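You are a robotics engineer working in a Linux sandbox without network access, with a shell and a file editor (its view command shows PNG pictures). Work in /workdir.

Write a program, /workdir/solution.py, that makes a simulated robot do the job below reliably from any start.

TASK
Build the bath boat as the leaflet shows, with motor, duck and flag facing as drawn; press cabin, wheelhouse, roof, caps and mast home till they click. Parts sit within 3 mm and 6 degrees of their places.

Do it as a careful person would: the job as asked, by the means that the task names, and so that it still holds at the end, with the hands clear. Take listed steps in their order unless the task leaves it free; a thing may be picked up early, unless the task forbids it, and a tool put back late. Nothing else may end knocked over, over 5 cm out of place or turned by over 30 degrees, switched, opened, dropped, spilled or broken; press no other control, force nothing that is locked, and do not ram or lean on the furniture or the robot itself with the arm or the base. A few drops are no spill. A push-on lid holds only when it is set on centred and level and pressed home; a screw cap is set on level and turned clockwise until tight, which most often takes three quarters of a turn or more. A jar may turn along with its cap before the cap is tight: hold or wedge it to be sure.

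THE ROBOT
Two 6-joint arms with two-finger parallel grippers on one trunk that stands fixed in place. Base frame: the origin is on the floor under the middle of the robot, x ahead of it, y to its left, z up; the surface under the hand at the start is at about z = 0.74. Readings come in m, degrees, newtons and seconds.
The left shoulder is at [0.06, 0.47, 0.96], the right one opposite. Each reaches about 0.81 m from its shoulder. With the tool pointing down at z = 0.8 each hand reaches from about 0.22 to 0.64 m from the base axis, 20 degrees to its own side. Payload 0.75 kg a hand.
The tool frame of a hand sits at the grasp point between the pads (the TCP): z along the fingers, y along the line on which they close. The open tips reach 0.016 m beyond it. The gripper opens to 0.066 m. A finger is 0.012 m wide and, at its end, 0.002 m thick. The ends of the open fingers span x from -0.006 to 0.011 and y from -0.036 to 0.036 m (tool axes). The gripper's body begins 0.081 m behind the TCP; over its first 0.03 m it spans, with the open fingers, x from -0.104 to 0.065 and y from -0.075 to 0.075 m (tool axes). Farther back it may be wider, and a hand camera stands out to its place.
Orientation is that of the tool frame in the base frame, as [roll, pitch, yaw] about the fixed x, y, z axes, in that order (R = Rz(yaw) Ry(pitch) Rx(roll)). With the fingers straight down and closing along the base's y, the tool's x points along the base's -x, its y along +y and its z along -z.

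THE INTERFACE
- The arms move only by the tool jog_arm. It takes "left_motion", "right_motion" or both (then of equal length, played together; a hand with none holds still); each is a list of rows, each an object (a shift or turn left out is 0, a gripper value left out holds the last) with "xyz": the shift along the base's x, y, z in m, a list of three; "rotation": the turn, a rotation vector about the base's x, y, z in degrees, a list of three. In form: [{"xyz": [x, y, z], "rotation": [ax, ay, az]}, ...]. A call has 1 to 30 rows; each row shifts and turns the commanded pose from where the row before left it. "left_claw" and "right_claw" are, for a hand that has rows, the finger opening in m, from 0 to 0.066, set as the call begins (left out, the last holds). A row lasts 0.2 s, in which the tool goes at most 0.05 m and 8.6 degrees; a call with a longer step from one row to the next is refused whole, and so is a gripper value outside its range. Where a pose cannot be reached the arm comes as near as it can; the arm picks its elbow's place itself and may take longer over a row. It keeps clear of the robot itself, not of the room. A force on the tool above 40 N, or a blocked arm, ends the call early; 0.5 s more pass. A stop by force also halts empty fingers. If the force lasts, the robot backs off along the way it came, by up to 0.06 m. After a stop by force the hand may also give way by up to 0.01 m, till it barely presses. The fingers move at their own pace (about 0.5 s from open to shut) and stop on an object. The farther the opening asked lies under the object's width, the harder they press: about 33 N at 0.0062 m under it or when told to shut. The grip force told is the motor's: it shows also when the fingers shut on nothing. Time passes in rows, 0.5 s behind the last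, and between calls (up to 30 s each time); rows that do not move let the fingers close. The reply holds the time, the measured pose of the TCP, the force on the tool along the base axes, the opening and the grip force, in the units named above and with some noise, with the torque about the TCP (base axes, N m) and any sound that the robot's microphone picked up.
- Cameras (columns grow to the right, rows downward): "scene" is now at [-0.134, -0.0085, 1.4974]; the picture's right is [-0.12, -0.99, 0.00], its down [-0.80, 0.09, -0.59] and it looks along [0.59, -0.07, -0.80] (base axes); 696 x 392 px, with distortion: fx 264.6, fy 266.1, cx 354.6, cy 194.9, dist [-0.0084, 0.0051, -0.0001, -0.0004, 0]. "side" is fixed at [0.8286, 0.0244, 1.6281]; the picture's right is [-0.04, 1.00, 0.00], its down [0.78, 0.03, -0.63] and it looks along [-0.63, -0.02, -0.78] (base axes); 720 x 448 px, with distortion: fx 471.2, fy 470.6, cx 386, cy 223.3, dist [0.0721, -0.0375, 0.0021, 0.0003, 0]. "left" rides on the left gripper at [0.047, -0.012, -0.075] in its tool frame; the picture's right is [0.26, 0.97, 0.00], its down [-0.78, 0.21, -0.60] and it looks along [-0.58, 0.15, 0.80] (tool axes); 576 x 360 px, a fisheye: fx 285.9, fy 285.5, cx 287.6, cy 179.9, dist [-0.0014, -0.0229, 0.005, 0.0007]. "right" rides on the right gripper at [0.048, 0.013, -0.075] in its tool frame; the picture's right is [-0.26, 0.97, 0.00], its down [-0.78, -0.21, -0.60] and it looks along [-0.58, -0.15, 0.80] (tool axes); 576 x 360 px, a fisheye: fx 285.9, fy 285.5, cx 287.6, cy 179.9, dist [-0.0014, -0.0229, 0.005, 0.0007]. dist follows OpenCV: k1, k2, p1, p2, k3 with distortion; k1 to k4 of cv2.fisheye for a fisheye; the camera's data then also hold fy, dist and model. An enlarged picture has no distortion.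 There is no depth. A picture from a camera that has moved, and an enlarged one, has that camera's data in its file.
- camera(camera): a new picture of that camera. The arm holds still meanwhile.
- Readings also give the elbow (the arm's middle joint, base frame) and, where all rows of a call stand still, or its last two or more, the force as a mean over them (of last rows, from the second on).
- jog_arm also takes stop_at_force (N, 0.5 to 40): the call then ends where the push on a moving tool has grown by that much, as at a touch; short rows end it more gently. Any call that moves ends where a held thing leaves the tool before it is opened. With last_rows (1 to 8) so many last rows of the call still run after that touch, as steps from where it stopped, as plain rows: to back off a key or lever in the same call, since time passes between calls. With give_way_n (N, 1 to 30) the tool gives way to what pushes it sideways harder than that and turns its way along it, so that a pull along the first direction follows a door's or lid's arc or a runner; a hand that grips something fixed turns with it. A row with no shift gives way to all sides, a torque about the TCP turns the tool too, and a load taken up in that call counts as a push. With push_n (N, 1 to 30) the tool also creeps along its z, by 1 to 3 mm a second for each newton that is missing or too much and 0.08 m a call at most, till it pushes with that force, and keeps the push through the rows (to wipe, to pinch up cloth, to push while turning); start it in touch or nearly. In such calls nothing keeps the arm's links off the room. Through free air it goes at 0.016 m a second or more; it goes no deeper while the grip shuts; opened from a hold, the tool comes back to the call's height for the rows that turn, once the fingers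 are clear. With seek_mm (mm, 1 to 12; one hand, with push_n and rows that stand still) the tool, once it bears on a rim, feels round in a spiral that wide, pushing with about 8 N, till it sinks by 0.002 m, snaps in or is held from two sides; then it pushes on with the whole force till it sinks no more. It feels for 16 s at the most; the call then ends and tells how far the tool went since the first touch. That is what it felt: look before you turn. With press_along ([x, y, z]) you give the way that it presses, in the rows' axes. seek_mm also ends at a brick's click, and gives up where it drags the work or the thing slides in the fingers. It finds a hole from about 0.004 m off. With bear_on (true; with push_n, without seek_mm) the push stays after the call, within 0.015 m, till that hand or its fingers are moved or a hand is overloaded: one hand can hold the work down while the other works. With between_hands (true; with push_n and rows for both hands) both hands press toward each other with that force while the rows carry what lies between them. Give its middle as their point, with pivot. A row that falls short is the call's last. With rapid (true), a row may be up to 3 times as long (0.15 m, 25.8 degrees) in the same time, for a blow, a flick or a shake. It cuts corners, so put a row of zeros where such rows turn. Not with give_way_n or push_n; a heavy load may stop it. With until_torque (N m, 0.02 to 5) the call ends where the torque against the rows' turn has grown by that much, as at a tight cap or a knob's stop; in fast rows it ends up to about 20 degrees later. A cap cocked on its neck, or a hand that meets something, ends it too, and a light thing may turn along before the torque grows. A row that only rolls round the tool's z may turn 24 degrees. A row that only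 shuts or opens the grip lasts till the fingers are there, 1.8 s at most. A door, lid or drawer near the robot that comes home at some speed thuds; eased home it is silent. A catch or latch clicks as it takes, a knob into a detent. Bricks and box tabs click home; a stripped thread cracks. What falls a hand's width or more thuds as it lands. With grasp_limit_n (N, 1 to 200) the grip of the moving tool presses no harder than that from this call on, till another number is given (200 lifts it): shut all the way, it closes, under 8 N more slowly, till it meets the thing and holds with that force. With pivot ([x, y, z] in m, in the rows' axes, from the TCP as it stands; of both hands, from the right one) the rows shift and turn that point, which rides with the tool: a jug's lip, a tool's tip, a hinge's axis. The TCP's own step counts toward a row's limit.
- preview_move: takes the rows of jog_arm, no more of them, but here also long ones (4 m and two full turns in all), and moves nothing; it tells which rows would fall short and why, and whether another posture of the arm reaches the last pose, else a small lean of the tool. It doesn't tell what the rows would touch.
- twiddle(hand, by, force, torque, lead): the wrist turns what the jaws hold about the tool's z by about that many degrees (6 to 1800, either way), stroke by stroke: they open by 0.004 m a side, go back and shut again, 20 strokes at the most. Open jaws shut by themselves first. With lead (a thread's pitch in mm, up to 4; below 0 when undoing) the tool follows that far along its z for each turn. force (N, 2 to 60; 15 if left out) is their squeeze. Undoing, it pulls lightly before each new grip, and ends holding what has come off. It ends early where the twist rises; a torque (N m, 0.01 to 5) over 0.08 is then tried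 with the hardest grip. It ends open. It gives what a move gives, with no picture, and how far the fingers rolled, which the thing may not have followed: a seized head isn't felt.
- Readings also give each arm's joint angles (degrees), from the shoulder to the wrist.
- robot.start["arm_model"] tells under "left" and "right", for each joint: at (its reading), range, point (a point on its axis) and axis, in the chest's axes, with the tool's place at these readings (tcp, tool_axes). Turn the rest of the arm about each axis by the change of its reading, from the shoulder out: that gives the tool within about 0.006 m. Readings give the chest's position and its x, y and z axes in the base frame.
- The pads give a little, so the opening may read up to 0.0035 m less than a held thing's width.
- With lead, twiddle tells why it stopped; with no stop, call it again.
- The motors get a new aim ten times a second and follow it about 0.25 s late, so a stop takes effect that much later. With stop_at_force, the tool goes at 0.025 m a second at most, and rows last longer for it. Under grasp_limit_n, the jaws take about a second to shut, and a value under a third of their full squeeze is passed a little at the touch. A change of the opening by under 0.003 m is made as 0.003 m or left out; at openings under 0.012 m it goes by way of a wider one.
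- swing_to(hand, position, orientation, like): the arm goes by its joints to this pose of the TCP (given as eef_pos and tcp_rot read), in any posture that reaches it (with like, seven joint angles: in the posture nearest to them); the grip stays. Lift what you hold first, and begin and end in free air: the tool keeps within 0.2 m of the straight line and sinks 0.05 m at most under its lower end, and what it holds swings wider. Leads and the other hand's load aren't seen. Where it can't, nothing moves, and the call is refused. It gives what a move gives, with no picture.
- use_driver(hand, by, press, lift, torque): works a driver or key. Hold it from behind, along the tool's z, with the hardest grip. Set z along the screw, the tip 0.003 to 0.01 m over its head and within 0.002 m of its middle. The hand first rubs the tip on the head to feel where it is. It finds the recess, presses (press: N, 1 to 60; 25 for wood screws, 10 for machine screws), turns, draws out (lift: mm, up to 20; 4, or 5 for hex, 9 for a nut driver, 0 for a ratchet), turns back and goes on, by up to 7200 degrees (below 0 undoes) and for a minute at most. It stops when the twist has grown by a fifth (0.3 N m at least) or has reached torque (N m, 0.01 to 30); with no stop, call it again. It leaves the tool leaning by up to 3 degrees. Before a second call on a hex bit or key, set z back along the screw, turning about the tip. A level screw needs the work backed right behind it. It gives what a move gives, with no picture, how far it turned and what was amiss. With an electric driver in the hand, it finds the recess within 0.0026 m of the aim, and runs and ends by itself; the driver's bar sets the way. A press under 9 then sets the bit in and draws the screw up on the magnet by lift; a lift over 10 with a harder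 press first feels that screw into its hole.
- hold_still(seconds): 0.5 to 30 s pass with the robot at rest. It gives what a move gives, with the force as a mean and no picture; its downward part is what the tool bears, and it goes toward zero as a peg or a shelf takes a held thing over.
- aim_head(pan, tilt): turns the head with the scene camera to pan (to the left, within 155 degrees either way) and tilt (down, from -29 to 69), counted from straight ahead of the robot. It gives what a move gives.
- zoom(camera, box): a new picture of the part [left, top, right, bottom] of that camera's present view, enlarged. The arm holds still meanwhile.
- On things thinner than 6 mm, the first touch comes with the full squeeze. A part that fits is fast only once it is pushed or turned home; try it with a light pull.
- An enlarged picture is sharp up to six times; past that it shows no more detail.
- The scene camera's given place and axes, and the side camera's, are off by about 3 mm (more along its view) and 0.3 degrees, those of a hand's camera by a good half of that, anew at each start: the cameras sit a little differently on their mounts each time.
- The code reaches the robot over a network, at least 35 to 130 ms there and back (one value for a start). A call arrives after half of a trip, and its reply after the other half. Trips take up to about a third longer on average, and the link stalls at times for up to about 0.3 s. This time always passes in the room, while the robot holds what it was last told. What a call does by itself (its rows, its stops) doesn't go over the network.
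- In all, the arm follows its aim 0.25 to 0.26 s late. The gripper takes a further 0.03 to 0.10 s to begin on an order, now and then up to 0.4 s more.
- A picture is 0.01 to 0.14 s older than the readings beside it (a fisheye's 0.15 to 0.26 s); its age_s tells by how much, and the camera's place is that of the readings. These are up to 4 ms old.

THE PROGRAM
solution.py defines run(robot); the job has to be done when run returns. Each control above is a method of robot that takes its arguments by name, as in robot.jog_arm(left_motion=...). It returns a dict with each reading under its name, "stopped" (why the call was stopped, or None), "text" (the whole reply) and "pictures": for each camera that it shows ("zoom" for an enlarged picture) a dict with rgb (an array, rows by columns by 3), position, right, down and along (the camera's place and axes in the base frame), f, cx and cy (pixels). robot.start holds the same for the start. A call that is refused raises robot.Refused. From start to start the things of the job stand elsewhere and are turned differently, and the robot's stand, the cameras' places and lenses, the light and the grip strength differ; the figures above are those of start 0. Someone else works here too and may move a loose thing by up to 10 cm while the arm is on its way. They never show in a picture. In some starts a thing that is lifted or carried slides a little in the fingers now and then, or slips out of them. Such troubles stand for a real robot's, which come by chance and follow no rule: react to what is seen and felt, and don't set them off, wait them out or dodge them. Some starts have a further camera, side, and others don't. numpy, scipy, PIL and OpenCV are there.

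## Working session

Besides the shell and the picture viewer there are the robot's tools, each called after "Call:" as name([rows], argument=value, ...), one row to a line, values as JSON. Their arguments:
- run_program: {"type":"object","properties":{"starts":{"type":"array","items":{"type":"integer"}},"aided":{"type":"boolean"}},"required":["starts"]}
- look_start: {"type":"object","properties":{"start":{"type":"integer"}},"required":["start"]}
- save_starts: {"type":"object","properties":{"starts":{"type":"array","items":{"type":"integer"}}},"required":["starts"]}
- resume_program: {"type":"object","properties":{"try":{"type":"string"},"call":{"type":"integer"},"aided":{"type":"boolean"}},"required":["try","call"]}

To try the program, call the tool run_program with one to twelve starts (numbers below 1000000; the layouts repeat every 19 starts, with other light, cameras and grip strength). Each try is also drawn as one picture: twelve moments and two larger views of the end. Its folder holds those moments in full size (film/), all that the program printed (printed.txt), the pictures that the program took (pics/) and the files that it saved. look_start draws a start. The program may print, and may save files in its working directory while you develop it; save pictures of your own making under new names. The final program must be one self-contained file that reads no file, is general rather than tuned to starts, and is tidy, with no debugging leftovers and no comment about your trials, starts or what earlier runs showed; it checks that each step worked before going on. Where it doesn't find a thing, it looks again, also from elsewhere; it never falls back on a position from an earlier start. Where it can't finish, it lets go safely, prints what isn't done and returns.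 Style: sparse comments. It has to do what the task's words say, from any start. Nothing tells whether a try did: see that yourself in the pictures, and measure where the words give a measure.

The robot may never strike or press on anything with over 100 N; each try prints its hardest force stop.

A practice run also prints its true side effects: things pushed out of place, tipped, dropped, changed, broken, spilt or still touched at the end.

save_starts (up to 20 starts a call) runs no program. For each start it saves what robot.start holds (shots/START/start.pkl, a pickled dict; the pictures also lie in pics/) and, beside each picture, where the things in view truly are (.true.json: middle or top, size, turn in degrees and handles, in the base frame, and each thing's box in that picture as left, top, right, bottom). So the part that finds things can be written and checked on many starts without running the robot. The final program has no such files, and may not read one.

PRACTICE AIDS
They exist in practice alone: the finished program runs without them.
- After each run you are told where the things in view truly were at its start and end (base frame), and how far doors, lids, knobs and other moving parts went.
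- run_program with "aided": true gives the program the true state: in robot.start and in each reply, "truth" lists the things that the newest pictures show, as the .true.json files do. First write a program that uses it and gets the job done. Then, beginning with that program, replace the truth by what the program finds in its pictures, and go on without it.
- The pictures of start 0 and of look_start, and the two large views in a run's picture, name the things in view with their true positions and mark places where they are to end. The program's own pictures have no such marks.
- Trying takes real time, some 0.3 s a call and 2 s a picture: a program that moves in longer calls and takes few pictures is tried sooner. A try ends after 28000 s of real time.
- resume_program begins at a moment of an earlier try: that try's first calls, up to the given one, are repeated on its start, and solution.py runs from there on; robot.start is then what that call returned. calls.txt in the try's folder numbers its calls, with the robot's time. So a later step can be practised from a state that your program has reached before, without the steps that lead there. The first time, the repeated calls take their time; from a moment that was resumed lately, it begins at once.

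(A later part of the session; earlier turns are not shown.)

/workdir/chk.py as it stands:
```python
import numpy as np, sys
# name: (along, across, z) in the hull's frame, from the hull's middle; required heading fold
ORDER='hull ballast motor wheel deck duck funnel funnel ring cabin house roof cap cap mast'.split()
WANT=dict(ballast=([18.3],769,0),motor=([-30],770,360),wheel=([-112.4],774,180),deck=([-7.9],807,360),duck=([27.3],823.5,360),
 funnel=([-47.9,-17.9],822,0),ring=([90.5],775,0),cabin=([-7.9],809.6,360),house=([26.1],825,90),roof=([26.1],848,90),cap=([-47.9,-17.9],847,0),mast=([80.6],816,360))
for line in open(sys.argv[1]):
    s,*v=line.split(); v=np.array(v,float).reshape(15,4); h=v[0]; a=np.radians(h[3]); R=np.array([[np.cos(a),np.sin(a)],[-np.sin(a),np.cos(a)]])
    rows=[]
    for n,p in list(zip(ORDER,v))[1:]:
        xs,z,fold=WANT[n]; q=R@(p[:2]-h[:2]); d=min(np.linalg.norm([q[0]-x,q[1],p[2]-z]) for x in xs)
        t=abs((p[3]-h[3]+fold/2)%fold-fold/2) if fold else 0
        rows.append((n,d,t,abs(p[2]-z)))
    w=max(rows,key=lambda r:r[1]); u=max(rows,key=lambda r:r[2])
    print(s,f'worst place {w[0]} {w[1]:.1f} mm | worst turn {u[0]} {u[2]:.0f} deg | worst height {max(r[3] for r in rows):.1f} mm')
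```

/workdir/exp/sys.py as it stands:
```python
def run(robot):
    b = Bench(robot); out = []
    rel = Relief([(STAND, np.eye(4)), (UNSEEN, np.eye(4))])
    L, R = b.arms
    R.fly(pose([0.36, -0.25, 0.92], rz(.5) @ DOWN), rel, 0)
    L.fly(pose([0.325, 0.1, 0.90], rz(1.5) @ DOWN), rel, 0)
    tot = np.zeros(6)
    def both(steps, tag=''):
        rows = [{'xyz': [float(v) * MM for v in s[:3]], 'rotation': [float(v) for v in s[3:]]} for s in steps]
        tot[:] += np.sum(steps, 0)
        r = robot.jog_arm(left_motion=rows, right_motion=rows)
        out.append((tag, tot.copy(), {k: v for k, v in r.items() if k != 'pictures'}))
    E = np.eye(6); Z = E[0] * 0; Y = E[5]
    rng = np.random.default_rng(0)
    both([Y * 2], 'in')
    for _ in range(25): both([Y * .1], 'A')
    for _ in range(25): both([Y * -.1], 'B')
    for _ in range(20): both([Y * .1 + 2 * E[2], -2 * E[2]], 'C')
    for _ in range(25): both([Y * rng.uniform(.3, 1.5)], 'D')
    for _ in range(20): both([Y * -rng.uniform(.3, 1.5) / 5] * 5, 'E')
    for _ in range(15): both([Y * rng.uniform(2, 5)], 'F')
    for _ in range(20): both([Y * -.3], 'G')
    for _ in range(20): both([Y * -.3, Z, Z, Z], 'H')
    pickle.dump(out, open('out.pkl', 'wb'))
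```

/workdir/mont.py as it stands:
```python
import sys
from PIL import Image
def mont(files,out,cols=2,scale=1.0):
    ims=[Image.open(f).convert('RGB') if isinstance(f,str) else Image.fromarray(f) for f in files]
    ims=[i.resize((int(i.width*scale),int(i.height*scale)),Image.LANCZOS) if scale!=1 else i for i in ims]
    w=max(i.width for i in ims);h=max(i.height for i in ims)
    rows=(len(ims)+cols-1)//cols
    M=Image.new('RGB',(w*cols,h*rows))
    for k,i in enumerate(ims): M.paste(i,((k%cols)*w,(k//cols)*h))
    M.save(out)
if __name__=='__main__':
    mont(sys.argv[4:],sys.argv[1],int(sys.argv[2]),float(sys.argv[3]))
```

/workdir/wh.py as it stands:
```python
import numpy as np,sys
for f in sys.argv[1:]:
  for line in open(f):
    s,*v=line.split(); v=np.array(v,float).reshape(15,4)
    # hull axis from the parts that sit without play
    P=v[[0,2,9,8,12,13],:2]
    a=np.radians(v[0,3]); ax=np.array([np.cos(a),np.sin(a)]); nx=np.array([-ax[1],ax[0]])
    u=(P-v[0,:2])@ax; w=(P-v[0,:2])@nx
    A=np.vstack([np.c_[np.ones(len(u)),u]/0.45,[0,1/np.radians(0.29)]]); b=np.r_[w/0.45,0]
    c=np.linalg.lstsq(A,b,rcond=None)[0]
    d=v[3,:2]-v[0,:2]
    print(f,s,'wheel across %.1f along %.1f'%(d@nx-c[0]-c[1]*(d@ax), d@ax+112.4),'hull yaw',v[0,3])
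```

Call:
run_program(starts=[151,152,153,154,155,156,157,158,159,160,161,162])

```text
start 151: the program ran to its end; ended at 1361 s after 840 calls; force stops 0; side effects: none; picture: runs/057_start151/film.png
truly, at the start (base frame, m): toy boat hull middle [0.426, -0.05, 0.763], turned -124.0 degrees; ballast weight middle [0.37, 0.183, 0.763], turned 87.0 degrees; clockwork motor middle [0.424, 0.293, 0.764], turned 22.0 degrees; paddle wheel middle [0.367, 0.39, 0.775], turned 13.0 degrees; upper deck middle [0.228, 0.367, 0.759], turned -97.0 degrees; duck captain middle [0.474, 0.336, 0.75], turned -85.0 degrees; boat funnel middle [0.316, -0.248, 0.766], turned -91.0 degrees; boat funnel middle [0.421, -0.45, 0.766], turned 8.0 degrees; toy life ring middle [0.269, -0.372, 0.753], turned 100.0 degrees; boat cabin middle [0.291, 0.227, 0.776], turned 21.0 degrees; wheelhouse middle [0.467, 0.138, 0.757], turned 122.0 degrees; wheelhouse roof middle [0.313, -0.464, 0.753], turned -168.0 degrees; funnel cap middle [0.351, -0.29, 0.754], turned 51.0 degrees; funnel cap middle [0.351, -0.36, 0.754], turned -56.0 degrees; flag mast middle [0.239, -0.224, 0.754], turned 25.0 degrees; boat trim board middle [0.319, -0.331, 0.752], turned -90.0 degrees
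truly, at the end (base frame, m): toy boat hull middle [0.281, -0.015, 0.763], turned -90.0 degrees; ballast weight middle [0.281, -0.034, 0.769], turned -7.0 degrees; clockwork motor middle [0.281, 0.014, 0.77], turned -90.0 degrees; paddle wheel middle [0.282, 0.096, 0.774], turned -90.0 degrees; upper deck middle [0.281, -0.007, 0.807], turned -90.0 degrees; duck captain middle [0.281, -0.042, 0.824], turned -89.0 degrees; boat funnel middle [0.282, 0.032, 0.822], turned -17.0 degrees; boat funnel middle [0.282, 0.002, 0.822], turned 57.0 degrees; toy life ring middle [0.281, -0.105, 0.775], turned 165.0 degrees; boat cabin middle [0.281, -0.008, 0.81], turned -90.0 degrees; wheelhouse middle [0.281, -0.041, 0.825], turned 90.0 degrees; wheelhouse roof middle [0.281, -0.041, 0.848], turned 0.0 degrees; funnel cap middle [0.281, 0.032, 0.847], turned 179.0 degrees; funnel cap middle [0.281, 0.002, 0.847], turned -17.0 degrees; flag mast middle [0.281, -0.096, 0.816], turned -90.0 degrees; boat trim board middle [0.319, -0.331, 0.752], turned -90.0 degrees

start 152: the program ran to its end; ended at 1488 s after 882 calls; force stops 0; side effects: none; picture: runs/057_start152/film.png
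truly, at the start (base frame, m): toy boat hull middle [0.431, -0.016, 0.763], turned 97.0 degrees; ballast weight middle [0.375, 0.171, 0.763], turned -109.0 degrees; clockwork motor middle [0.302, 0.204, 0.764], turned -26.0 degrees; paddle wheel middle [0.444, 0.457, 0.772], turned 146.0 degrees; upper deck middle [0.228, 0.321, 0.759], turned -91.0 degrees; duck captain middle [0.43, 0.297, 0.761], turned 144.0 degrees; boat funnel middle [0.369, -0.294, 0.766], turned -28.0 degrees; boat funnel middle [0.406, -0.494, 0.751], turned 168.0 degrees; toy life ring middle [0.248, -0.459, 0.753], turned 162.0 degrees; boat cabin middle [0.311, 0.308, 0.776], turned -81.0 degrees; wheelhouse middle [0.428, 0.199, 0.765], turned -44.0 degrees; wheelhouse roof middle [0.273, -0.228, 0.755], turned 166.0 degrees; funnel cap middle [0.417, -0.202, 0.751], turned -83.0 degrees; funnel cap middle [0.464, -0.303, 0.754], turned 78.0 degrees; flag mast middle [0.361, -0.385, 0.754], turned 106.0 degrees; boat parts board middle [0.322, 0.273, 0.747], turned -91.0 degrees
truly, at the end (base frame, m): toy boat hull middle [0.281, -0.018, 0.763], turned -91.0 degrees; ballast weight middle [0.281, -0.036, 0.769], turned 109.0 degrees; clockwork motor middle [0.282, 0.012, 0.77], turned -91.0 degrees; paddle wheel middle [0.282, 0.094, 0.774], turned 89.0 degrees; upper deck middle [0.281, -0.011, 0.807], turned -90.0 degrees; duck captain middle [0.282, -0.046, 0.823], turned -89.0 degrees; boat funnel middle [0.281, 0.029, 0.822], turned -12.0 degrees; boat funnel middle [0.281, -0.001, 0.822], turned -152.0 degrees; toy life ring middle [0.28, -0.109, 0.775], turned -90.0 degrees; boat cabin middle [0.281, -0.011, 0.809], turned -90.0 degrees; wheelhouse middle [0.281, -0.045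, 0.825], turned 90.0 degrees; wheelhouse roof middle [0.281, -0.045, 0.848], turned -89.0 degrees; funnel cap middle [0.281, 0.029, 0.847], turned -44.0 degrees; funnel cap middle [0.281, -0.001, 0.847], turned 75.0 degrees; flag mast middle [0.28, -0.099, 0.816], turned -89.0 degrees; boat trim board middle [0.33, -0.335, 0.752], turned -90.0 degrees

start 153: the program ran to its end; ended at 1403 s after 839 calls; force stops 0; side effects: none; picture: runs/057_start153/film.png
truly, at the start (base frame, m): toy boat hull middle [0.501, -0.048, 0.763], turned 120.0 degrees; ballast weight middle [0.445, 0.139, 0.751], turned 173.0 degrees; clockwork motor middle [0.562, 0.182, 0.752], turned 64.0 degrees; paddle wheel middle [0.53, 0.287, 0.775], turned 56.0 degrees; upper deck middle [0.329, 0.348, 0.759], turned -97.0 degrees; duck captain middle [0.451, 0.22, 0.761], turned 68.0 degrees; boat funnel middle [0.423, -0.225, 0.766], turned -108.0 degrees; boat funnel middle [0.531, -0.359, 0.766], turned 65.0 degrees; toy life ring middle [0.357, -0.217, 0.75], turned -98.0 degrees; boat cabin middle [0.418, 0.338, 0.787], turned -97.0 degrees; wheelhouse middle [0.334, 0.179, 0.765], turned -86.0 degrees; wheelhouse roof middle [0.448, -0.451, 0.755], turned -137.0 degrees; funnel cap middle [0.508, -0.304, 0.754], turned 3.0 degrees; funnel cap middle [0.565, -0.416, 0.752], turned 109.0 degrees; flag mast middle [0.46, -0.339, 0.754], turned 117.0 degrees; boat parts board middle [0.418, 0.293, 0.747], turned -97.0 degrees
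truly, at the end (base frame, m): toy boat hull middle [0.313, -0.013, 0.763], turned -89.0 degrees; ballast weight middle [0.314, -0.032, 0.769], turned -89.0 degrees; clockwork motor middle [0.313, 0.017, 0.77], turned -90.0 degrees; paddle wheel middle [0.312, 0.099, 0.774], turned 91.0 degrees; upper deck middle [0.313, -0.006, 0.807], turned -89.0 degrees; duck captain middle [0.313, -0.041, 0.824], turned -88.0 degrees; boat funnel middle [0.312, 0.034, 0.822], turned 87.0 degrees; boat funnel middle [0.313, 0.004, 0.822], turned 64.0 degrees; toy life ring middle [0.316, -0.103, 0.775], turned 77.0 degrees; boat cabin middle [0.313, -0.006, 0.81], turned -89.0 degrees; wheelhouse middle [0.313, -0.04, 0.825], turned 91.0 degrees; wheelhouse roof middle [0.313, -0.04, 0.848], turned -89.0 degrees; funnel cap middle [0.312, 0.034, 0.847], turned 86.0 degrees; funnel cap middle [0.313, 0.004, 0.847], turned -137.0 degrees; flag mast middle [0.315, -0.094, 0.816], turned -88.0 degrees; boat trim board middle [0.418, -0.347, 0.752], turned -86.0 degrees

start 154: the program ran to its end; ended at 1406 s after 820 calls; force stops 0; side effects: none; picture: runs/057_start154/film.png
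truly, at the start (base frame, m): toy boat hull middle [0.435, -0.126, 0.763], turned 162.0 degrees; ballast weight middle [0.464, 0.109, 0.763], turned -50.0 degrees; clockwork motor middle [0.5, 0.354, 0.761], turned 138.0 degrees; paddle wheel middle [0.362, 0.223, 0.775], turned -175.0 degrees; upper deck middle [0.265, 0.265, 0.759], turned -87.0 degrees; duck captain middle [0.414, 0.236, 0.761], turned 103.0 degrees; boat funnel middle [0.47, -0.484, 0.766], turned 63.0 degrees; boat funnel middle [0.441, -0.347, 0.766], turned 78.0 degrees; toy life ring middle [0.313, -0.368, 0.753], turned -164.0 degrees; boat cabin middle [0.341, 0.354, 0.776], turned -93.0 degrees; wheelhouse middle [0.343, 0.134, 0.765], turned 25.0 degrees; wheelhouse roof middle [0.321, -0.305, 0.755], turned -72.0 degrees; funnel cap middle [0.341, -0.451, 0.754], turned -139.0 degrees; funnel cap middle [0.406, -0.401, 0.754], turned 112.0 degrees; flag mast middle [0.413, -0.484, 0.751], turned -24.0 degrees; boat parts board middle [0.363, 0.226, 0.747], turned -87.0 degrees
truly, at the end (base frame, m): toy boat hull middle [0.325, -0.032, 0.763], turned -135.0 degrees; ballast weight middle [0.311, -0.045, 0.769], turned 161.0 degrees; clockwork motor middle [0.346, -0.011, 0.77], turned -135.0 degrees; paddle wheel middle [0.405, 0.046, 0.774], turned 44.0 degrees; upper deck middle [0.33, -0.026, 0.807], turned -135.0 degrees; duck captain middle [0.305, -0.051, 0.824], turned -136.0 degrees; boat funnel middle [0.337, -0.02, 0.822], turned 135.0 degrees; boat funnel middle [0.358, 0.002, 0.822], turned -115.0 degrees; toy life ring middle [0.26, -0.096, 0.775], turned -120.0 degrees; boat cabin middle [0.33, -0.027, 0.81], turned -135.0 degrees; wheelhouse middle [0.306, -0.05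, 0.825], turned -46.0 degrees; wheelhouse roof middle [0.306, -0.05, 0.848], turned -136.0 degrees; funnel cap middle [0.337, -0.02, 0.847], turned -105.0 degrees; funnel cap middle [0.358, 0.001, 0.847], turned -17.0 degrees; flag mast middle [0.267, -0.089, 0.816], turned -136.0 degrees; boat trim board middle [0.363, -0.38, 0.752], turned -93.0 degrees

start 155: the program ran to its end; ended at 1504 s after 910 calls; force stops 0; side effects: none; picture: runs/057_start155/film.png
truly, at the start (base frame, m): toy boat hull middle [0.471, 0.05, 0.763], turned -104.0 degrees; ballast weight middle [0.394, 0.329, 0.763], turned -93.0 degrees; clockwork motor middle [0.461, 0.479, 0.756], turned -90.0 degrees; paddle wheel middle [0.478, 0.307, 0.775], turned -129.0 degrees; upper deck middle [0.285, 0.37, 0.759], turned -90.0 degrees; duck captain middle [0.398, 0.267, 0.761], turned -80.0 degrees; boat funnel middle [0.397, -0.345, 0.766], turned -21.0 degrees; boat funnel middle [0.409, -0.151, 0.758], turned 2.0 degrees; toy life ring middle [0.365, -0.395, 0.753], turned -68.0 degrees; boat cabin middle [0.376, 0.443, 0.776], turned -89.0 degrees; wheelhouse middle [0.32, 0.195, 0.764], turned -90.0 degrees; wheelhouse roof middle [0.481, -0.214, 0.755], turned 126.0 degrees; funnel cap middle [0.321, -0.206, 0.754], turned -12.0 degrees; funnel cap middle [0.436, -0.417, 0.754], turned -89.0 degrees; flag mast middle [0.511, -0.33, 0.76], turned 103.0 degrees; boat parts board middle [0.38, 0.325, 0.747], turned -90.0 degrees
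truly, at the end (base frame, m): toy boat hull middle [0.282, 0.004, 0.763], turned -90.0 degrees; ballast weight middle [0.282, -0.015, 0.769], turned 93.0 degrees; clockwork motor middle [0.282, 0.034, 0.77], turned -90.0 degrees; paddle wheel middle [0.282, 0.116, 0.774], turned 90.0 degrees; upper deck middle [0.282, 0.012, 0.807], turned -89.0 degrees; duck captain middle [0.282, -0.024, 0.824], turned -88.0 degrees; boat funnel middle [0.282, 0.022, 0.822], turned 76.0 degrees; boat funnel middle [0.282, 0.051, 0.822], turned 16.0 degrees; toy life ring middle [0.28, -0.087, 0.775], turned 1.0 degrees; boat cabin middle [0.282, 0.012, 0.81], turned -90.0 degrees; wheelhouse middle [0.282, -0.022, 0.825], turned -89.0 degrees; wheelhouse roof middle [0.282, -0.022, 0.848], turned 90.0 degrees; funnel cap middle [0.282, 0.052, 0.847], turned -131.0 degrees; funnel cap middle [0.282, 0.022, 0.847], turned 98.0 degrees; flag mast middle [0.281, -0.077, 0.816], turned -90.0 degrees; boat parts board middle [0.38, 0.325, 0.747], turned -90.0 degrees

start 156: the program ran to its end; ended at 1555 s after 911 calls; force stops 0; side effects: none; picture: runs/057_start156/film.png
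truly, at the start (base frame, m): toy boat hull middle [0.423, -0.094, 0.763], turned -150.0 degrees; ballast weight middle [0.427, 0.162, 0.763], turned -115.0 degrees; clockwork motor middle [0.498, 0.199, 0.764], turned 126.0 degrees; paddle wheel middle [0.338, 0.185, 0.775], turned 180.0 degrees; upper deck middle [0.268, 0.293, 0.759], turned -87.0 degrees; duck captain middle [0.473, 0.154, 0.761], turned 3.0 degrees; boat funnel middle [0.323, -0.233, 0.751], turned -179.0 degrees; boat funnel middle [0.384, -0.275, 0.766], turned -170.0 degrees; toy life ring middle [0.369, -0.426, 0.753], turned 175.0 degrees; boat cabin middle [0.358, 0.297, 0.787], turned -87.0 degrees; wheelhouse middle [0.454, 0.268, 0.765], turned -18.0 degrees; wheelhouse roof middle [0.312, -0.501, 0.755], turned 32.0 degrees; funnel cap middle [0.5, -0.299, 0.754], turned -89.0 degrees; funnel cap middle [0.375, -0.488, 0.754], turned -50.0 degrees; flag mast middle [0.433, -0.256, 0.748], turned 53.0 degrees; boat parts board middle [0.365, 0.252, 0.747], turned -87.0 degrees
truly, at the end (base frame, m): toy boat hull middle [0.285, -0.039, 0.763], turned -89.0 degrees; ballast weight middle [0.285, -0.058, 0.769], turned -68.0 degrees; clockwork motor middle [0.284, -0.009, 0.77], turned -89.0 degrees; paddle wheel middle [0.282, 0.073, 0.774], turned 92.0 degrees; upper deck middle [0.284, -0.031, 0.807], turned -88.0 degrees; duck captain middle [0.285, -0.066, 0.824], turned -87.0 degrees; boat funnel middle [0.284, 0.009, 0.822], turned -41.0 degrees; boat funnel middle [0.284, -0.022, 0.822], turned 177.0 degrees; toy life ring middle [0.286, -0.129, 0.775], turned -121.0 degrees; boat cabin middle [0.284, -0.031, 0.81], turned -89.0 degrees; wheelhouse middle [0.286, -0.065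, 0.825], turned 91.0 degrees; wheelhouse roof middle [0.286, -0.065, 0.848], turned 1.0 degrees; funnel cap middle [0.283, 0.009, 0.847], turned -44.0 degrees; funnel cap middle [0.284, -0.021, 0.847], turned 21.0 degrees; flag mast middle [0.287, -0.12, 0.816], turned -88.0 degrees; boat trim board middle [0.38, -0.385, 0.752], turned -90.0 degrees

start 157: the program ran to its end; ended at 1621 s after 938 calls; force stops 0; side effects: none; picture: runs/057_start157/film.png
truly, at the start (base frame, m): toy boat hull middle [0.452, 0.014, 0.763], turned -126.0 degrees; ballast weight middle [0.55, 0.243, 0.763], turned 125.0 degrees; clockwork motor middle [0.515, 0.162, 0.752], turned 169.0 degrees; paddle wheel middle [0.498, 0.391, 0.775], turned -87.0 degrees; upper deck middle [0.329, 0.358, 0.759], turned -87.0 degrees; duck captain middle [0.607, 0.184, 0.749], turned -69.0 degrees; boat funnel middle [0.407, -0.23, 0.766], turned -81.0 degrees; boat funnel middle [0.339, -0.392, 0.766], turned 166.0 degrees; toy life ring middle [0.405, -0.397, 0.753], turned -124.0 degrees; boat cabin middle [0.419, 0.362, 0.787], turned -87.0 degrees; wheelhouse middle [0.352, 0.259, 0.765], turned -21.0 degrees; wheelhouse roof middle [0.347, -0.332, 0.755], turned 116.0 degrees; funnel cap middle [0.524, -0.303, 0.754], turned -164.0 degrees; funnel cap middle [0.466, -0.397, 0.754], turned 42.0 degrees; flag mast middle [0.556, -0.426, 0.748], turned -67.0 degrees; boat parts board middle [0.426, 0.317, 0.747], turned -87.0 degrees
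truly, at the end (base frame, m): toy boat hull middle [0.324, -0.01, 0.763], turned -88.0 degrees; ballast weight middle [0.325, -0.028, 0.769], turned 178.0 degrees; clockwork motor middle [0.323, 0.021, 0.77], turned -88.0 degrees; paddle wheel middle [0.32, 0.102, 0.774], turned -88.0 degrees; upper deck middle [0.323, -0.002, 0.807], turned -88.0 degrees; duck captain middle [0.325, -0.036, 0.823], turned -86.0 degrees; boat funnel middle [0.322, 0.038, 0.822], turned -95.0 degrees; boat funnel middle [0.323, 0.008, 0.822], turned -119.0 degrees; toy life ring middle [0.326, -0.101, 0.775], turned -27.0 degrees; boat cabin middle [0.323, -0.002, 0.809], turned -88.0 degrees; wheelhouse middle [0.324, -0.036, 0.825], turned 92.0 degrees; wheelhouse roof middle [0.324, -0.036, 0.848], turned -88.0 degrees; funnel cap middle [0.322, 0.038, 0.847], turned 90.0 degrees; funnel cap middle [0.323, 0.008, 0.847], turned -161.0 degrees; flag mast middle [0.326, -0.09, 0.816], turned -87.0 degrees; boat parts board middle [0.426, 0.317, 0.747], turned -87.0 degrees

start 158: the program ran to its end; ended at 1350 s after 819 calls; force stops 0; side effects: none; picture: runs/057_start158/film.png
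truly, at the start (base frame, m): toy boat hull middle [0.406, 0.029, 0.763], turned 105.0 degrees; ballast weight middle [0.462, 0.299, 0.763], turned -173.0 degrees; clockwork motor middle [0.525, 0.245, 0.756], turned 2.0 degrees; paddle wheel middle [0.452, 0.406, 0.775], turned -97.0 degrees; upper deck middle [0.281, 0.4, 0.759], turned -97.0 degrees; duck captain middle [0.354, 0.299, 0.761], turned -156.0 degrees; boat funnel middle [0.377, -0.35, 0.766], turned 126.0 degrees; boat funnel middle [0.296, -0.181, 0.766], turned -175.0 degrees; toy life ring middle [0.432, -0.355, 0.753], turned 101.0 degrees; boat cabin middle [0.37, 0.389, 0.787], turned -97.0 degrees; wheelhouse middle [0.296, 0.277, 0.765], turned -138.0 degrees; wheelhouse roof middle [0.388, -0.179, 0.755], turned 154.0 degrees; funnel cap middle [0.362, -0.408, 0.754], turned -63.0 degrees; funnel cap middle [0.292, -0.374, 0.754], turned -90.0 degrees; flag mast middle [0.49, -0.399, 0.754], turned -100.0 degrees; boat parts board middle [0.37, 0.344, 0.747], turned -97.0 degrees
truly, at the end (base frame, m): toy boat hull middle [0.283, -0.007, 0.763], turned -88.0 degrees; ballast weight middle [0.284, -0.025, 0.769], turned -110.0 degrees; clockwork motor middle [0.282, 0.023, 0.77], turned -88.0 degrees; paddle wheel middle [0.281, 0.105, 0.774], turned 92.0 degrees; upper deck middle [0.282, 0.001, 0.807], turned -89.0 degrees; duck captain middle [0.284, -0.033, 0.824], turned -89.0 degrees; boat funnel middle [0.283, 0.011, 0.822], turned 150.0 degrees; boat funnel middle [0.282, 0.041, 0.822], turned 145.0 degrees; toy life ring middle [0.287, -0.097, 0.775], turned -117.0 degrees; boat cabin middle [0.283, 0.001, 0.81], turned -88.0 degrees; wheelhouse middle [0.283, -0.033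, 0.825], turned -179.0 degrees; wheelhouse roof middle [0.283, -0.033, 0.848], turned -179.0 degrees; funnel cap middle [0.282, 0.011, 0.847], turned 38.0 degrees; funnel cap middle [0.281, 0.041, 0.847], turned -163.0 degrees; flag mast middle [0.286, -0.087, 0.816], turned -87.0 degrees; boat parts board middle [0.37, 0.344, 0.747], turned -97.0 degrees

start 159: the program ran to its end; ended at 1426 s after 858 calls; force stops 0; side effects: none; picture: runs/057_start159/film.png
truly, at the start (base frame, m): toy boat hull middle [0.373, 0.024, 0.763], turned -85.0 degrees; ballast weight middle [0.413, 0.235, 0.763], turned 163.0 degrees; clockwork motor middle [0.259, 0.169, 0.752], turned 165.0 degrees; paddle wheel middle [0.417, 0.379, 0.775], turned 19.0 degrees; upper deck middle [0.217, 0.372, 0.759], turned -94.0 degrees; duck captain middle [0.27, 0.243, 0.761], turned -67.0 degrees; boat funnel middle [0.366, -0.202, 0.766], turned 39.0 degrees; boat funnel middle [0.432, -0.234, 0.766], turned -59.0 degrees; toy life ring middle [0.271, -0.18, 0.753], turned 178.0 degrees; boat cabin middle [0.307, 0.366, 0.787], turned -94.0 degrees; wheelhouse middle [0.321, 0.221, 0.765], turned -106.0 degrees; wheelhouse roof middle [0.335, -0.331, 0.755], turned -122.0 degrees; funnel cap middle [0.423, -0.358, 0.754], turned 18.0 degrees; funnel cap middle [0.411, -0.304, 0.754], turned 172.0 degrees; flag mast middle [0.29, -0.401, 0.746], turned -80.0 degrees; boat trim board middle [0.31, -0.253, 0.752], turned -92.0 degrees
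truly, at the end (base frame, m): toy boat hull middle [0.296, 0.003, 0.763], turned -60.0 degrees; ballast weight middle [0.305, -0.013, 0.769], turned 142.0 degrees; clockwork motor middle [0.281, 0.029, 0.77], turned -60.0 degrees; paddle wheel middle [0.239, 0.099, 0.774], turned -60.0 degrees; upper deck middle [0.291, 0.01, 0.807], turned -61.0 degrees; duck captain middle [0.308, -0.021, 0.824], turned -60.0 degrees; boat funnel middle [0.272, 0.044, 0.822], turned -116.0 degrees; boat funnel middle [0.287, 0.019, 0.822], turned 30.0 degrees; toy life ring middle [0.341, -0.075, 0.775], turned -149.0 degrees; boat cabin middle [0.292, 0.01, 0.81], turned -60.0 degrees; wheelhouse middle [0.308, -0.02, 0.825], turned -61.0 degrees; wheelhouse roof middle [0.308, -0.02, 0.848], turned 28.0 degrees; funnel cap middle [0.287, 0.018, 0.847], turned 133.0 degrees; funnel cap middle [0.272, 0.044, 0.847], turned 38.0 degrees; flag mast middle [0.336, -0.067, 0.816], turned -60.0 degrees; boat parts board middle [0.309, 0.321, 0.747], turned -94.0 degrees

start 160: the program ran to its end; ended at 1268 s after 762 calls; force stops 0; side effects: none; picture: runs/057_start160/film.png
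truly, at the start (base frame, m): toy boat hull middle [0.415, 0.067, 0.763], turned 110.0 degrees; ballast weight middle [0.408, 0.255, 0.763], turned 33.0 degrees; clockwork motor middle [0.36, 0.215, 0.752], turned 0.0 degrees; paddle wheel middle [0.441, 0.503, 0.771], turned 0.0 degrees; upper deck middle [0.277, 0.415, 0.759], turned -91.0 degrees; duck captain middle [0.495, 0.357, 0.761], turned -56.0 degrees; boat funnel middle [0.397, -0.138, 0.766], turned 114.0 degrees; boat funnel middle [0.443, -0.168, 0.766], turned 158.0 degrees; toy life ring middle [0.51, -0.297, 0.753], turned 71.0 degrees; boat cabin middle [0.408, 0.363, 0.776], turned 104.0 degrees; wheelhouse middle [0.316, 0.311, 0.765], turned -120.0 degrees; wheelhouse roof middle [0.336, -0.104, 0.752], turned -97.0 degrees; funnel cap middle [0.399, -0.369, 0.753], turned 141.0 degrees; funnel cap middle [0.297, -0.305, 0.754], turned -179.0 degrees; flag mast middle [0.322, -0.171, 0.754], turned -80.0 degrees; boat parts board middle [0.371, 0.369, 0.747], turned -91.0 degrees
truly, at the end (base frame, m): toy boat hull middle [0.33, -0.005, 0.763], turned -135.0 degrees; ballast weight middle [0.318, -0.018, 0.769], turned 98.0 degrees; clockwork motor middle [0.351, 0.016, 0.77], turned -134.0 degrees; paddle wheel middle [0.409, 0.074, 0.774], turned -135.0 degrees; upper deck middle [0.335, 0.0, 0.807], turned -135.0 degrees; duck captain middle [0.311, -0.024, 0.824], turned -134.0 degrees; boat funnel middle [0.363, 0.028, 0.822], turned 163.0 degrees; boat funnel middle [0.343, 0.008, 0.822], turned 142.0 degrees; toy life ring middle [0.267, -0.069, 0.775], turned 63.0 degrees; boat cabin middle [0.336, 0.0, 0.81], turned -135.0 degrees; wheelhouse middle [0.312, -0.024, 0.825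], turned 45.0 degrees; wheelhouse roof middle [0.312, -0.024, 0.848], turned -135.0 degrees; funnel cap middle [0.343, 0.007, 0.847], turned -69.0 degrees; funnel cap middle [0.364, 0.029, 0.847], turned -51.0 degrees; flag mast middle [0.274, -0.063, 0.816], turned -135.0 degrees; boat parts board middle [0.371, 0.369, 0.747], turned -91.0 degrees

start 161: the program ran to its end; ended at 1695 s after 992 calls; force stops 0; side effects: none; picture: runs/057_start161/film.png
truly, at the start (base frame, m): toy boat hull middle [0.415, -0.034, 0.763], turned -9.0 degrees; ballast weight middle [0.37, 0.127, 0.763], turned 122.0 degrees; clockwork motor middle [0.524, 0.216, 0.752], turned 81.0 degrees; paddle wheel middle [0.465, 0.289, 0.775], turned -98.0 degrees; upper deck middle [0.266, 0.256, 0.759], turned -86.0 degrees; duck captain middle [0.255, 0.363, 0.749], turned 155.0 degrees; boat funnel middle [0.345, -0.166, 0.758], turned -5.0 degrees; boat funnel middle [0.457, -0.536, 0.751], turned 1.0 degrees; toy life ring middle [0.416, -0.306, 0.753], turned -171.0 degrees; boat cabin middle [0.356, 0.262, 0.787], turned -86.0 degrees; wheelhouse middle [0.319, 0.098, 0.765], turned -149.0 degrees; wheelhouse roof middle [0.386, -0.473, 0.755], turned -52.0 degrees; funnel cap middle [0.47, -0.262, 0.754], turned -40.0 degrees; funnel cap middle [0.334, -0.383, 0.754], turned -7.0 degrees; flag mast middle [0.462, -0.439, 0.754], turned 92.0 degrees; bath boat leaflet middle [0.695, -0.097, 0.873], turned -90.0 degrees
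truly, at the end (base frame, m): toy boat hull middle [0.275, -0.063, 0.763], turned -92.0 degrees; ballast weight middle [0.275, -0.081, 0.769], turned 20.0 degrees; clockwork motor middle [0.276, -0.033, 0.77], turned -92.0 degrees; paddle wheel middle [0.278, 0.049, 0.774], turned -92.0 degrees; upper deck middle [0.275, -0.055, 0.807], turned -93.0 degrees; duck captain middle [0.273, -0.089, 0.824], turned -93.0 degrees; boat funnel middle [0.277, -0.015, 0.822], turned 126.0 degrees; boat funnel middle [0.276, -0.045, 0.822], turned 169.0 degrees; toy life ring middle [0.272, -0.153, 0.775], turned -90.0 degrees; boat cabin middle [0.275, -0.055, 0.81], turned -92.0 degrees; wheelhouse middle [0.273, -0.088, 0.825], turned 88.0 degrees; wheelhouse roof middle [0.273, -0.088, 0.848], turned -2.0 degrees; funnel cap middle [0.277, -0.015, 0.847], turned 37.0 degrees; funnel cap middle [0.276, -0.045, 0.847], turned 45.0 degrees; flag mast middle [0.272, -0.143, 0.816], turned -91.0 degrees; boat trim board middle [0.38, -0.385, 0.752], turned -90.0 degrees

start 162: the program ran to its end; ended at 1844 s after 1044 calls; force stops 0; side effects: none; picture: runs/057_start162/film.png
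truly, at the start (base frame, m): toy boat hull middle [0.464, 0.044, 0.763], turned 115.0 degrees; ballast weight middle [0.471, 0.48, 0.751], turned 4.0 degrees; clockwork motor middle [0.527, 0.336, 0.764], turned -66.0 degrees; paddle wheel middle [0.51, 0.248, 0.775], turned 101.0 degrees; upper deck middle [0.316, 0.364, 0.759], turned -88.0 degrees; duck captain middle [0.447, 0.237, 0.761], turned 141.0 degrees; boat funnel middle [0.347, -0.325, 0.766], turned -1.0 degrees; boat funnel middle [0.515, -0.432, 0.751], turned -179.0 degrees; toy life ring middle [0.444, -0.152, 0.751], turned -177.0 degrees; boat cabin middle [0.389, 0.442, 0.776], turned -105.0 degrees; wheelhouse middle [0.362, 0.239, 0.765], turned 93.0 degrees; wheelhouse roof middle [0.43, -0.408, 0.755], turned 43.0 degrees; funnel cap middle [0.384, -0.232, 0.754], turned 117.0 degrees; funnel cap middle [0.526, -0.279, 0.754], turned -128.0 degrees; flag mast middle [0.404, -0.335, 0.754], turned 17.0 degrees; boat trim board middle [0.429, -0.283, 0.752], turned -88.0 degrees
truly, at the end (base frame, m): toy boat hull middle [0.325, -0.007, 0.763], turned -92.0 degrees; ballast weight middle [0.325, -0.026, 0.769], turned 51.0 degrees; clockwork motor middle [0.326, 0.023, 0.77], turned -92.0 degrees; paddle wheel middle [0.328, 0.104, 0.774], turned 88.0 degrees; upper deck middle [0.325, 0.001, 0.807], turned -92.0 degrees; duck captain middle [0.324, -0.034, 0.824], turned -89.0 degrees; boat funnel middle [0.327, 0.04, 0.822], turned -37.0 degrees; boat funnel middle [0.325, 0.01, 0.822], turned 155.0 degrees; toy life ring middle [0.322, -0.097, 0.775], turned 134.0 degrees; boat cabin middle [0.325, 0.0, 0.81], turned -92.0 degrees; wheelhouse middle [0.324, -0.033, 0.825],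 turned -2.0 degrees; wheelhouse roof middle [0.324, -0.033, 0.848], turned 88.0 degrees; funnel cap middle [0.327, 0.04, 0.847], turned 66.0 degrees; funnel cap middle [0.326, 0.01, 0.847], turned 6.0 degrees; flag mast middle [0.323, -0.088, 0.816], turned -91.0 degrees; boat parts board middle [0.412, 0.321, 0.747], turned -88.0 degrees
```

```bash
cd /workdir; cmp solution.py sol_057.py && cmp solution.py runs/057_start162/solution.py && echo "solution.py is the tested file"
cat > e057.txt <<'E'
151 281 -15 763 -90 281 -34 769 -7 281 14 770 -90 282 96 774 -90 281 -7 807 -90 281 -42 824 -89 282 32 822 -17 282 2 822 57 281 -105 775 165 281 -8 810 -90 281 -41 825 90 281 -41 848 0 281 32 847 179 281 2 847 -17 281 -96 816 -90
152 281 -18 763 -91 281 -36 769 109 282 12 770 -91 282 94 774 89 281 -11 807 -90 282 -46 823 -89 281 29 822 -12 281 -1 822 -152 280 -109 775 -90 281 -11 809 -90 281 -45 825 90 281 -45 848 -89 281 29 847 -44 281 -1 847 75 280 -99 816 -89
153 313 -13 763 -89 314 -32 769 -89 313 17 770 -90 312 99 774 91 313 -6 807 -89 313 -41 824 -88 312 34 822 87 313 4 822 64 316 -103 775 77 313 -6 810 -89 313 -40 825 91 313 -40 848 -89 312 34 847 86 313 4 847 -137 315 -94 816 -88
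154 325 -32 763 -135 311 -45 769 161 346 -11 770 -135 405 46 774 44 330 -26 807 -135 305 -51 824 -136 337 -20 822 135 358 2 822 -115 260 -96 775 -120 330 -27 810 -135 306 -50 825 -46 306 -50 848 -136 337 -20 847 -105 358 1 847 -17 267 -89 816 -136
155 282 4 763 -90 282 -15 769 93 282 34 770 -90 282 116 774 90 282 12 807 -89 282 -24 824 -88 282 22 822 76 282 51 822 16 280 -87 775 1 282 12 810 -90 282 -22 825 -89 282 -22 848 90 282 52 847 -131 282 22 847 98 281 -77 816 -90
156 285 -39 763 -89 285 -58 769 -68 284 -9 770 -89 282 73 774 92 284 -31 807 -88 285 -66 824 -87 284 9 822 -41 284 -22 822 177 286 -129 775 -121 284 -31 810 -89 286 -65 825 91 286 -65 848 1 283 9 847 -44 284 -21 847 21 287 -120 816 -88
157 324 -10 763 -88 325 -28 769 178 323 21 770 -88 320 102 774 -88 323 -2 807 -88 325 -36 823 -86 322 38 822 -95 323 8 822 -119 326 -101 775 -27 323 -2 809 -88 324 -36 825 92 324 -36 848 -88 322 38 847 90 323 8 847 -161 326 -90 816 -87
158 283 -7 763 -88 284 -25 769 -110 282 23 770 -88 281 105 774 92 282 1 807 -89 284 -33 824 -89 283 11 822 150 282 41 822 145 287 -97 775 -117 283 1 810 -88 283 -33 825 -179 283 -33 848 -179 282 11 847 38 281 41 847 -163 286 -87 816 -87
159 296 3 763 -60 305 -13 769 142 281 29 770 -60 239 99 774 -60 291 10 807 -61 308 -21 824 -60 272 44 822 -116 287 19 822 30 341 -75 775 -149 292 10 810 -60 308 -20 825 -61 308 -20 848 28 287 18 847 133 272 44 847 38 336 -67 816 -60
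160 330 -5 763 -135 318 -18 769 98 351 16 770 -134 409 74 774 -135 335 0 807 -135 311 -24 824 -134 363 28 822 163 343 8 822 142 267 -69 775 63 336 0 810 -135 312 -24 825 45 312 -24 848 -135 343 7 847 -69 364 29 847 -51 274 -63 816 -135
161 275 -63 763 -92 275 -81 769 20 276 -33 770 -92 278 49 774 -92 275 -55 807 -93 273 -89 824 -93 277 -15 822 126 276 -45 822 169 272 -153 775 -90 275 -55 810 -92 273 -88 825 88 273 -88 848 -2 277 -15 847 37 276 -45 847 45 272 -143 816 -91
162 325 -7 763 -92 325 -26 769 51 326 23 770 -92 328 104 774 88 325 1 807 -92 324 -34 824 -89 327 40 822 -37 325 10 822 155 322 -97 775 134 325 0 810 -92 324 -33 825 -2 324 -33 848 88 327 40 847 66 326 10 847 6 323 -88 816 -91
E
python3 chk.py e057.txt; python3 wh.py e057.txt; wc -c runs/057_start*/printed.txt; python3 mont.py t.png 4 0.55 $(for d in runs/057_start*; do ls $d/film/11_*.png; done)
```

```text
solution.py is the tested file
151 worst place wheel 1.7 mm | worst turn duck 1 deg | worst height 0.5 mm
152 worst place duck 1.7 mm | worst turn duck 2 deg | worst height 0.6 mm
153 worst place ring 1.5 mm | worst turn motor 1 deg | worst height 0.5 mm
154 worst place wheel 1.6 mm | worst turn wheel 1 deg | worst height 0.5 mm
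155 worst place ring 2.1 mm | worst turn duck 2 deg | worst height 0.5 mm
156 worst place cap 1.2 mm | worst turn duck 2 deg | worst height 0.5 mm
157 worst place duck 1.4 mm | worst turn duck 2 deg | worst height 0.6 mm
158 worst place wheel 2.0 mm | worst turn deck 1 deg | worst height 0.5 mm
159 worst place duck 1.8 mm | worst turn roof 2 deg | worst height 0.5 mm
160 worst place mast 1.4 mm | worst turn motor 1 deg | worst height 0.5 mm
161 worst place duck 1.7 mm | worst turn deck 1 deg | worst height 0.5 mm
162 worst place wheel 1.6 mm | worst turn duck 3 deg | worst height 0.5 mm
e057.txt 151 wheel across 1.0 along 1.4 hull yaw -90.0
e057.txt 152 wheel across -0.5 along 0.4 hull yaw -91.0
e057.txt 153 wheel across 1.3 along 0.4 hull yaw -89.0
e057.txt 154 wheel across 1.2 along 0.7 hull yaw -135.0
e057.txt 155 wheel across -0.7 along 0.4 hull yaw -90.0
e057.txt 156 wheel across -0.3 along 0.4 hull yaw -89.0
e057.txt 157 wheel across -0.2 along 0.3 hull yaw -88.0
e057.txt 158 wheel across 2.4 along 0.4 hull yaw -88.0
e057.txt 159 wheel across -1.2 along 0.8 hull yaw -60.0
e057.txt 160 wheel across -0.1 along 0.7 hull yaw -135.0
e057.txt 161 wheel across -1.0 along 0.4 hull yaw -92.0
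e057.txt 162 wheel across -1.0 along 1.4 hull yaw -92.0
0 runs/057_start151/printed.txt
0 runs/057_start152/printed.txt
0 runs/057_start153/printed.txt
0 runs/057_start154/printed.txt
0 runs/057_start155/printed.txt
0 runs/057_start156/printed.txt
0 runs/057_start157/printed.txt
0 runs/057_start158/printed.txt
0 runs/057_start159/printed.txt
0 runs/057_start160/printed.txt
0 runs/057_start161/printed.txt
0 runs/057_start162/printed.txt
0 total
```

View /workdir/t.png

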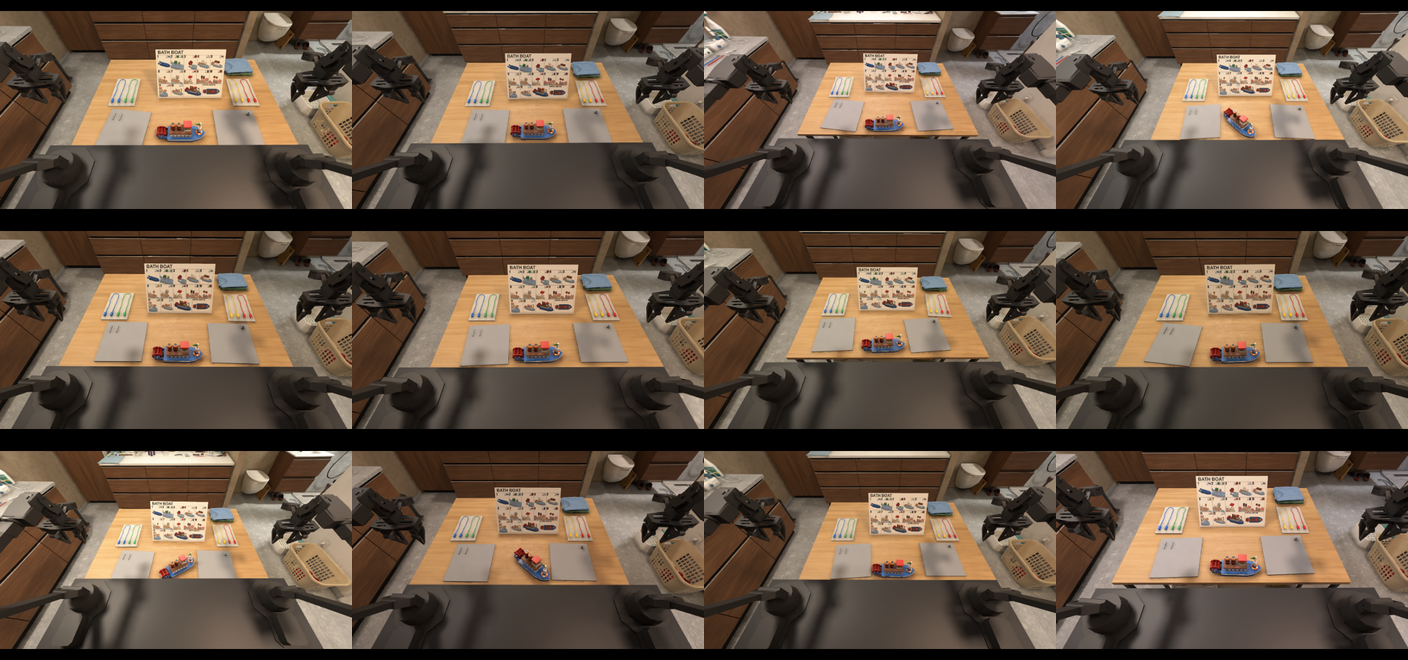

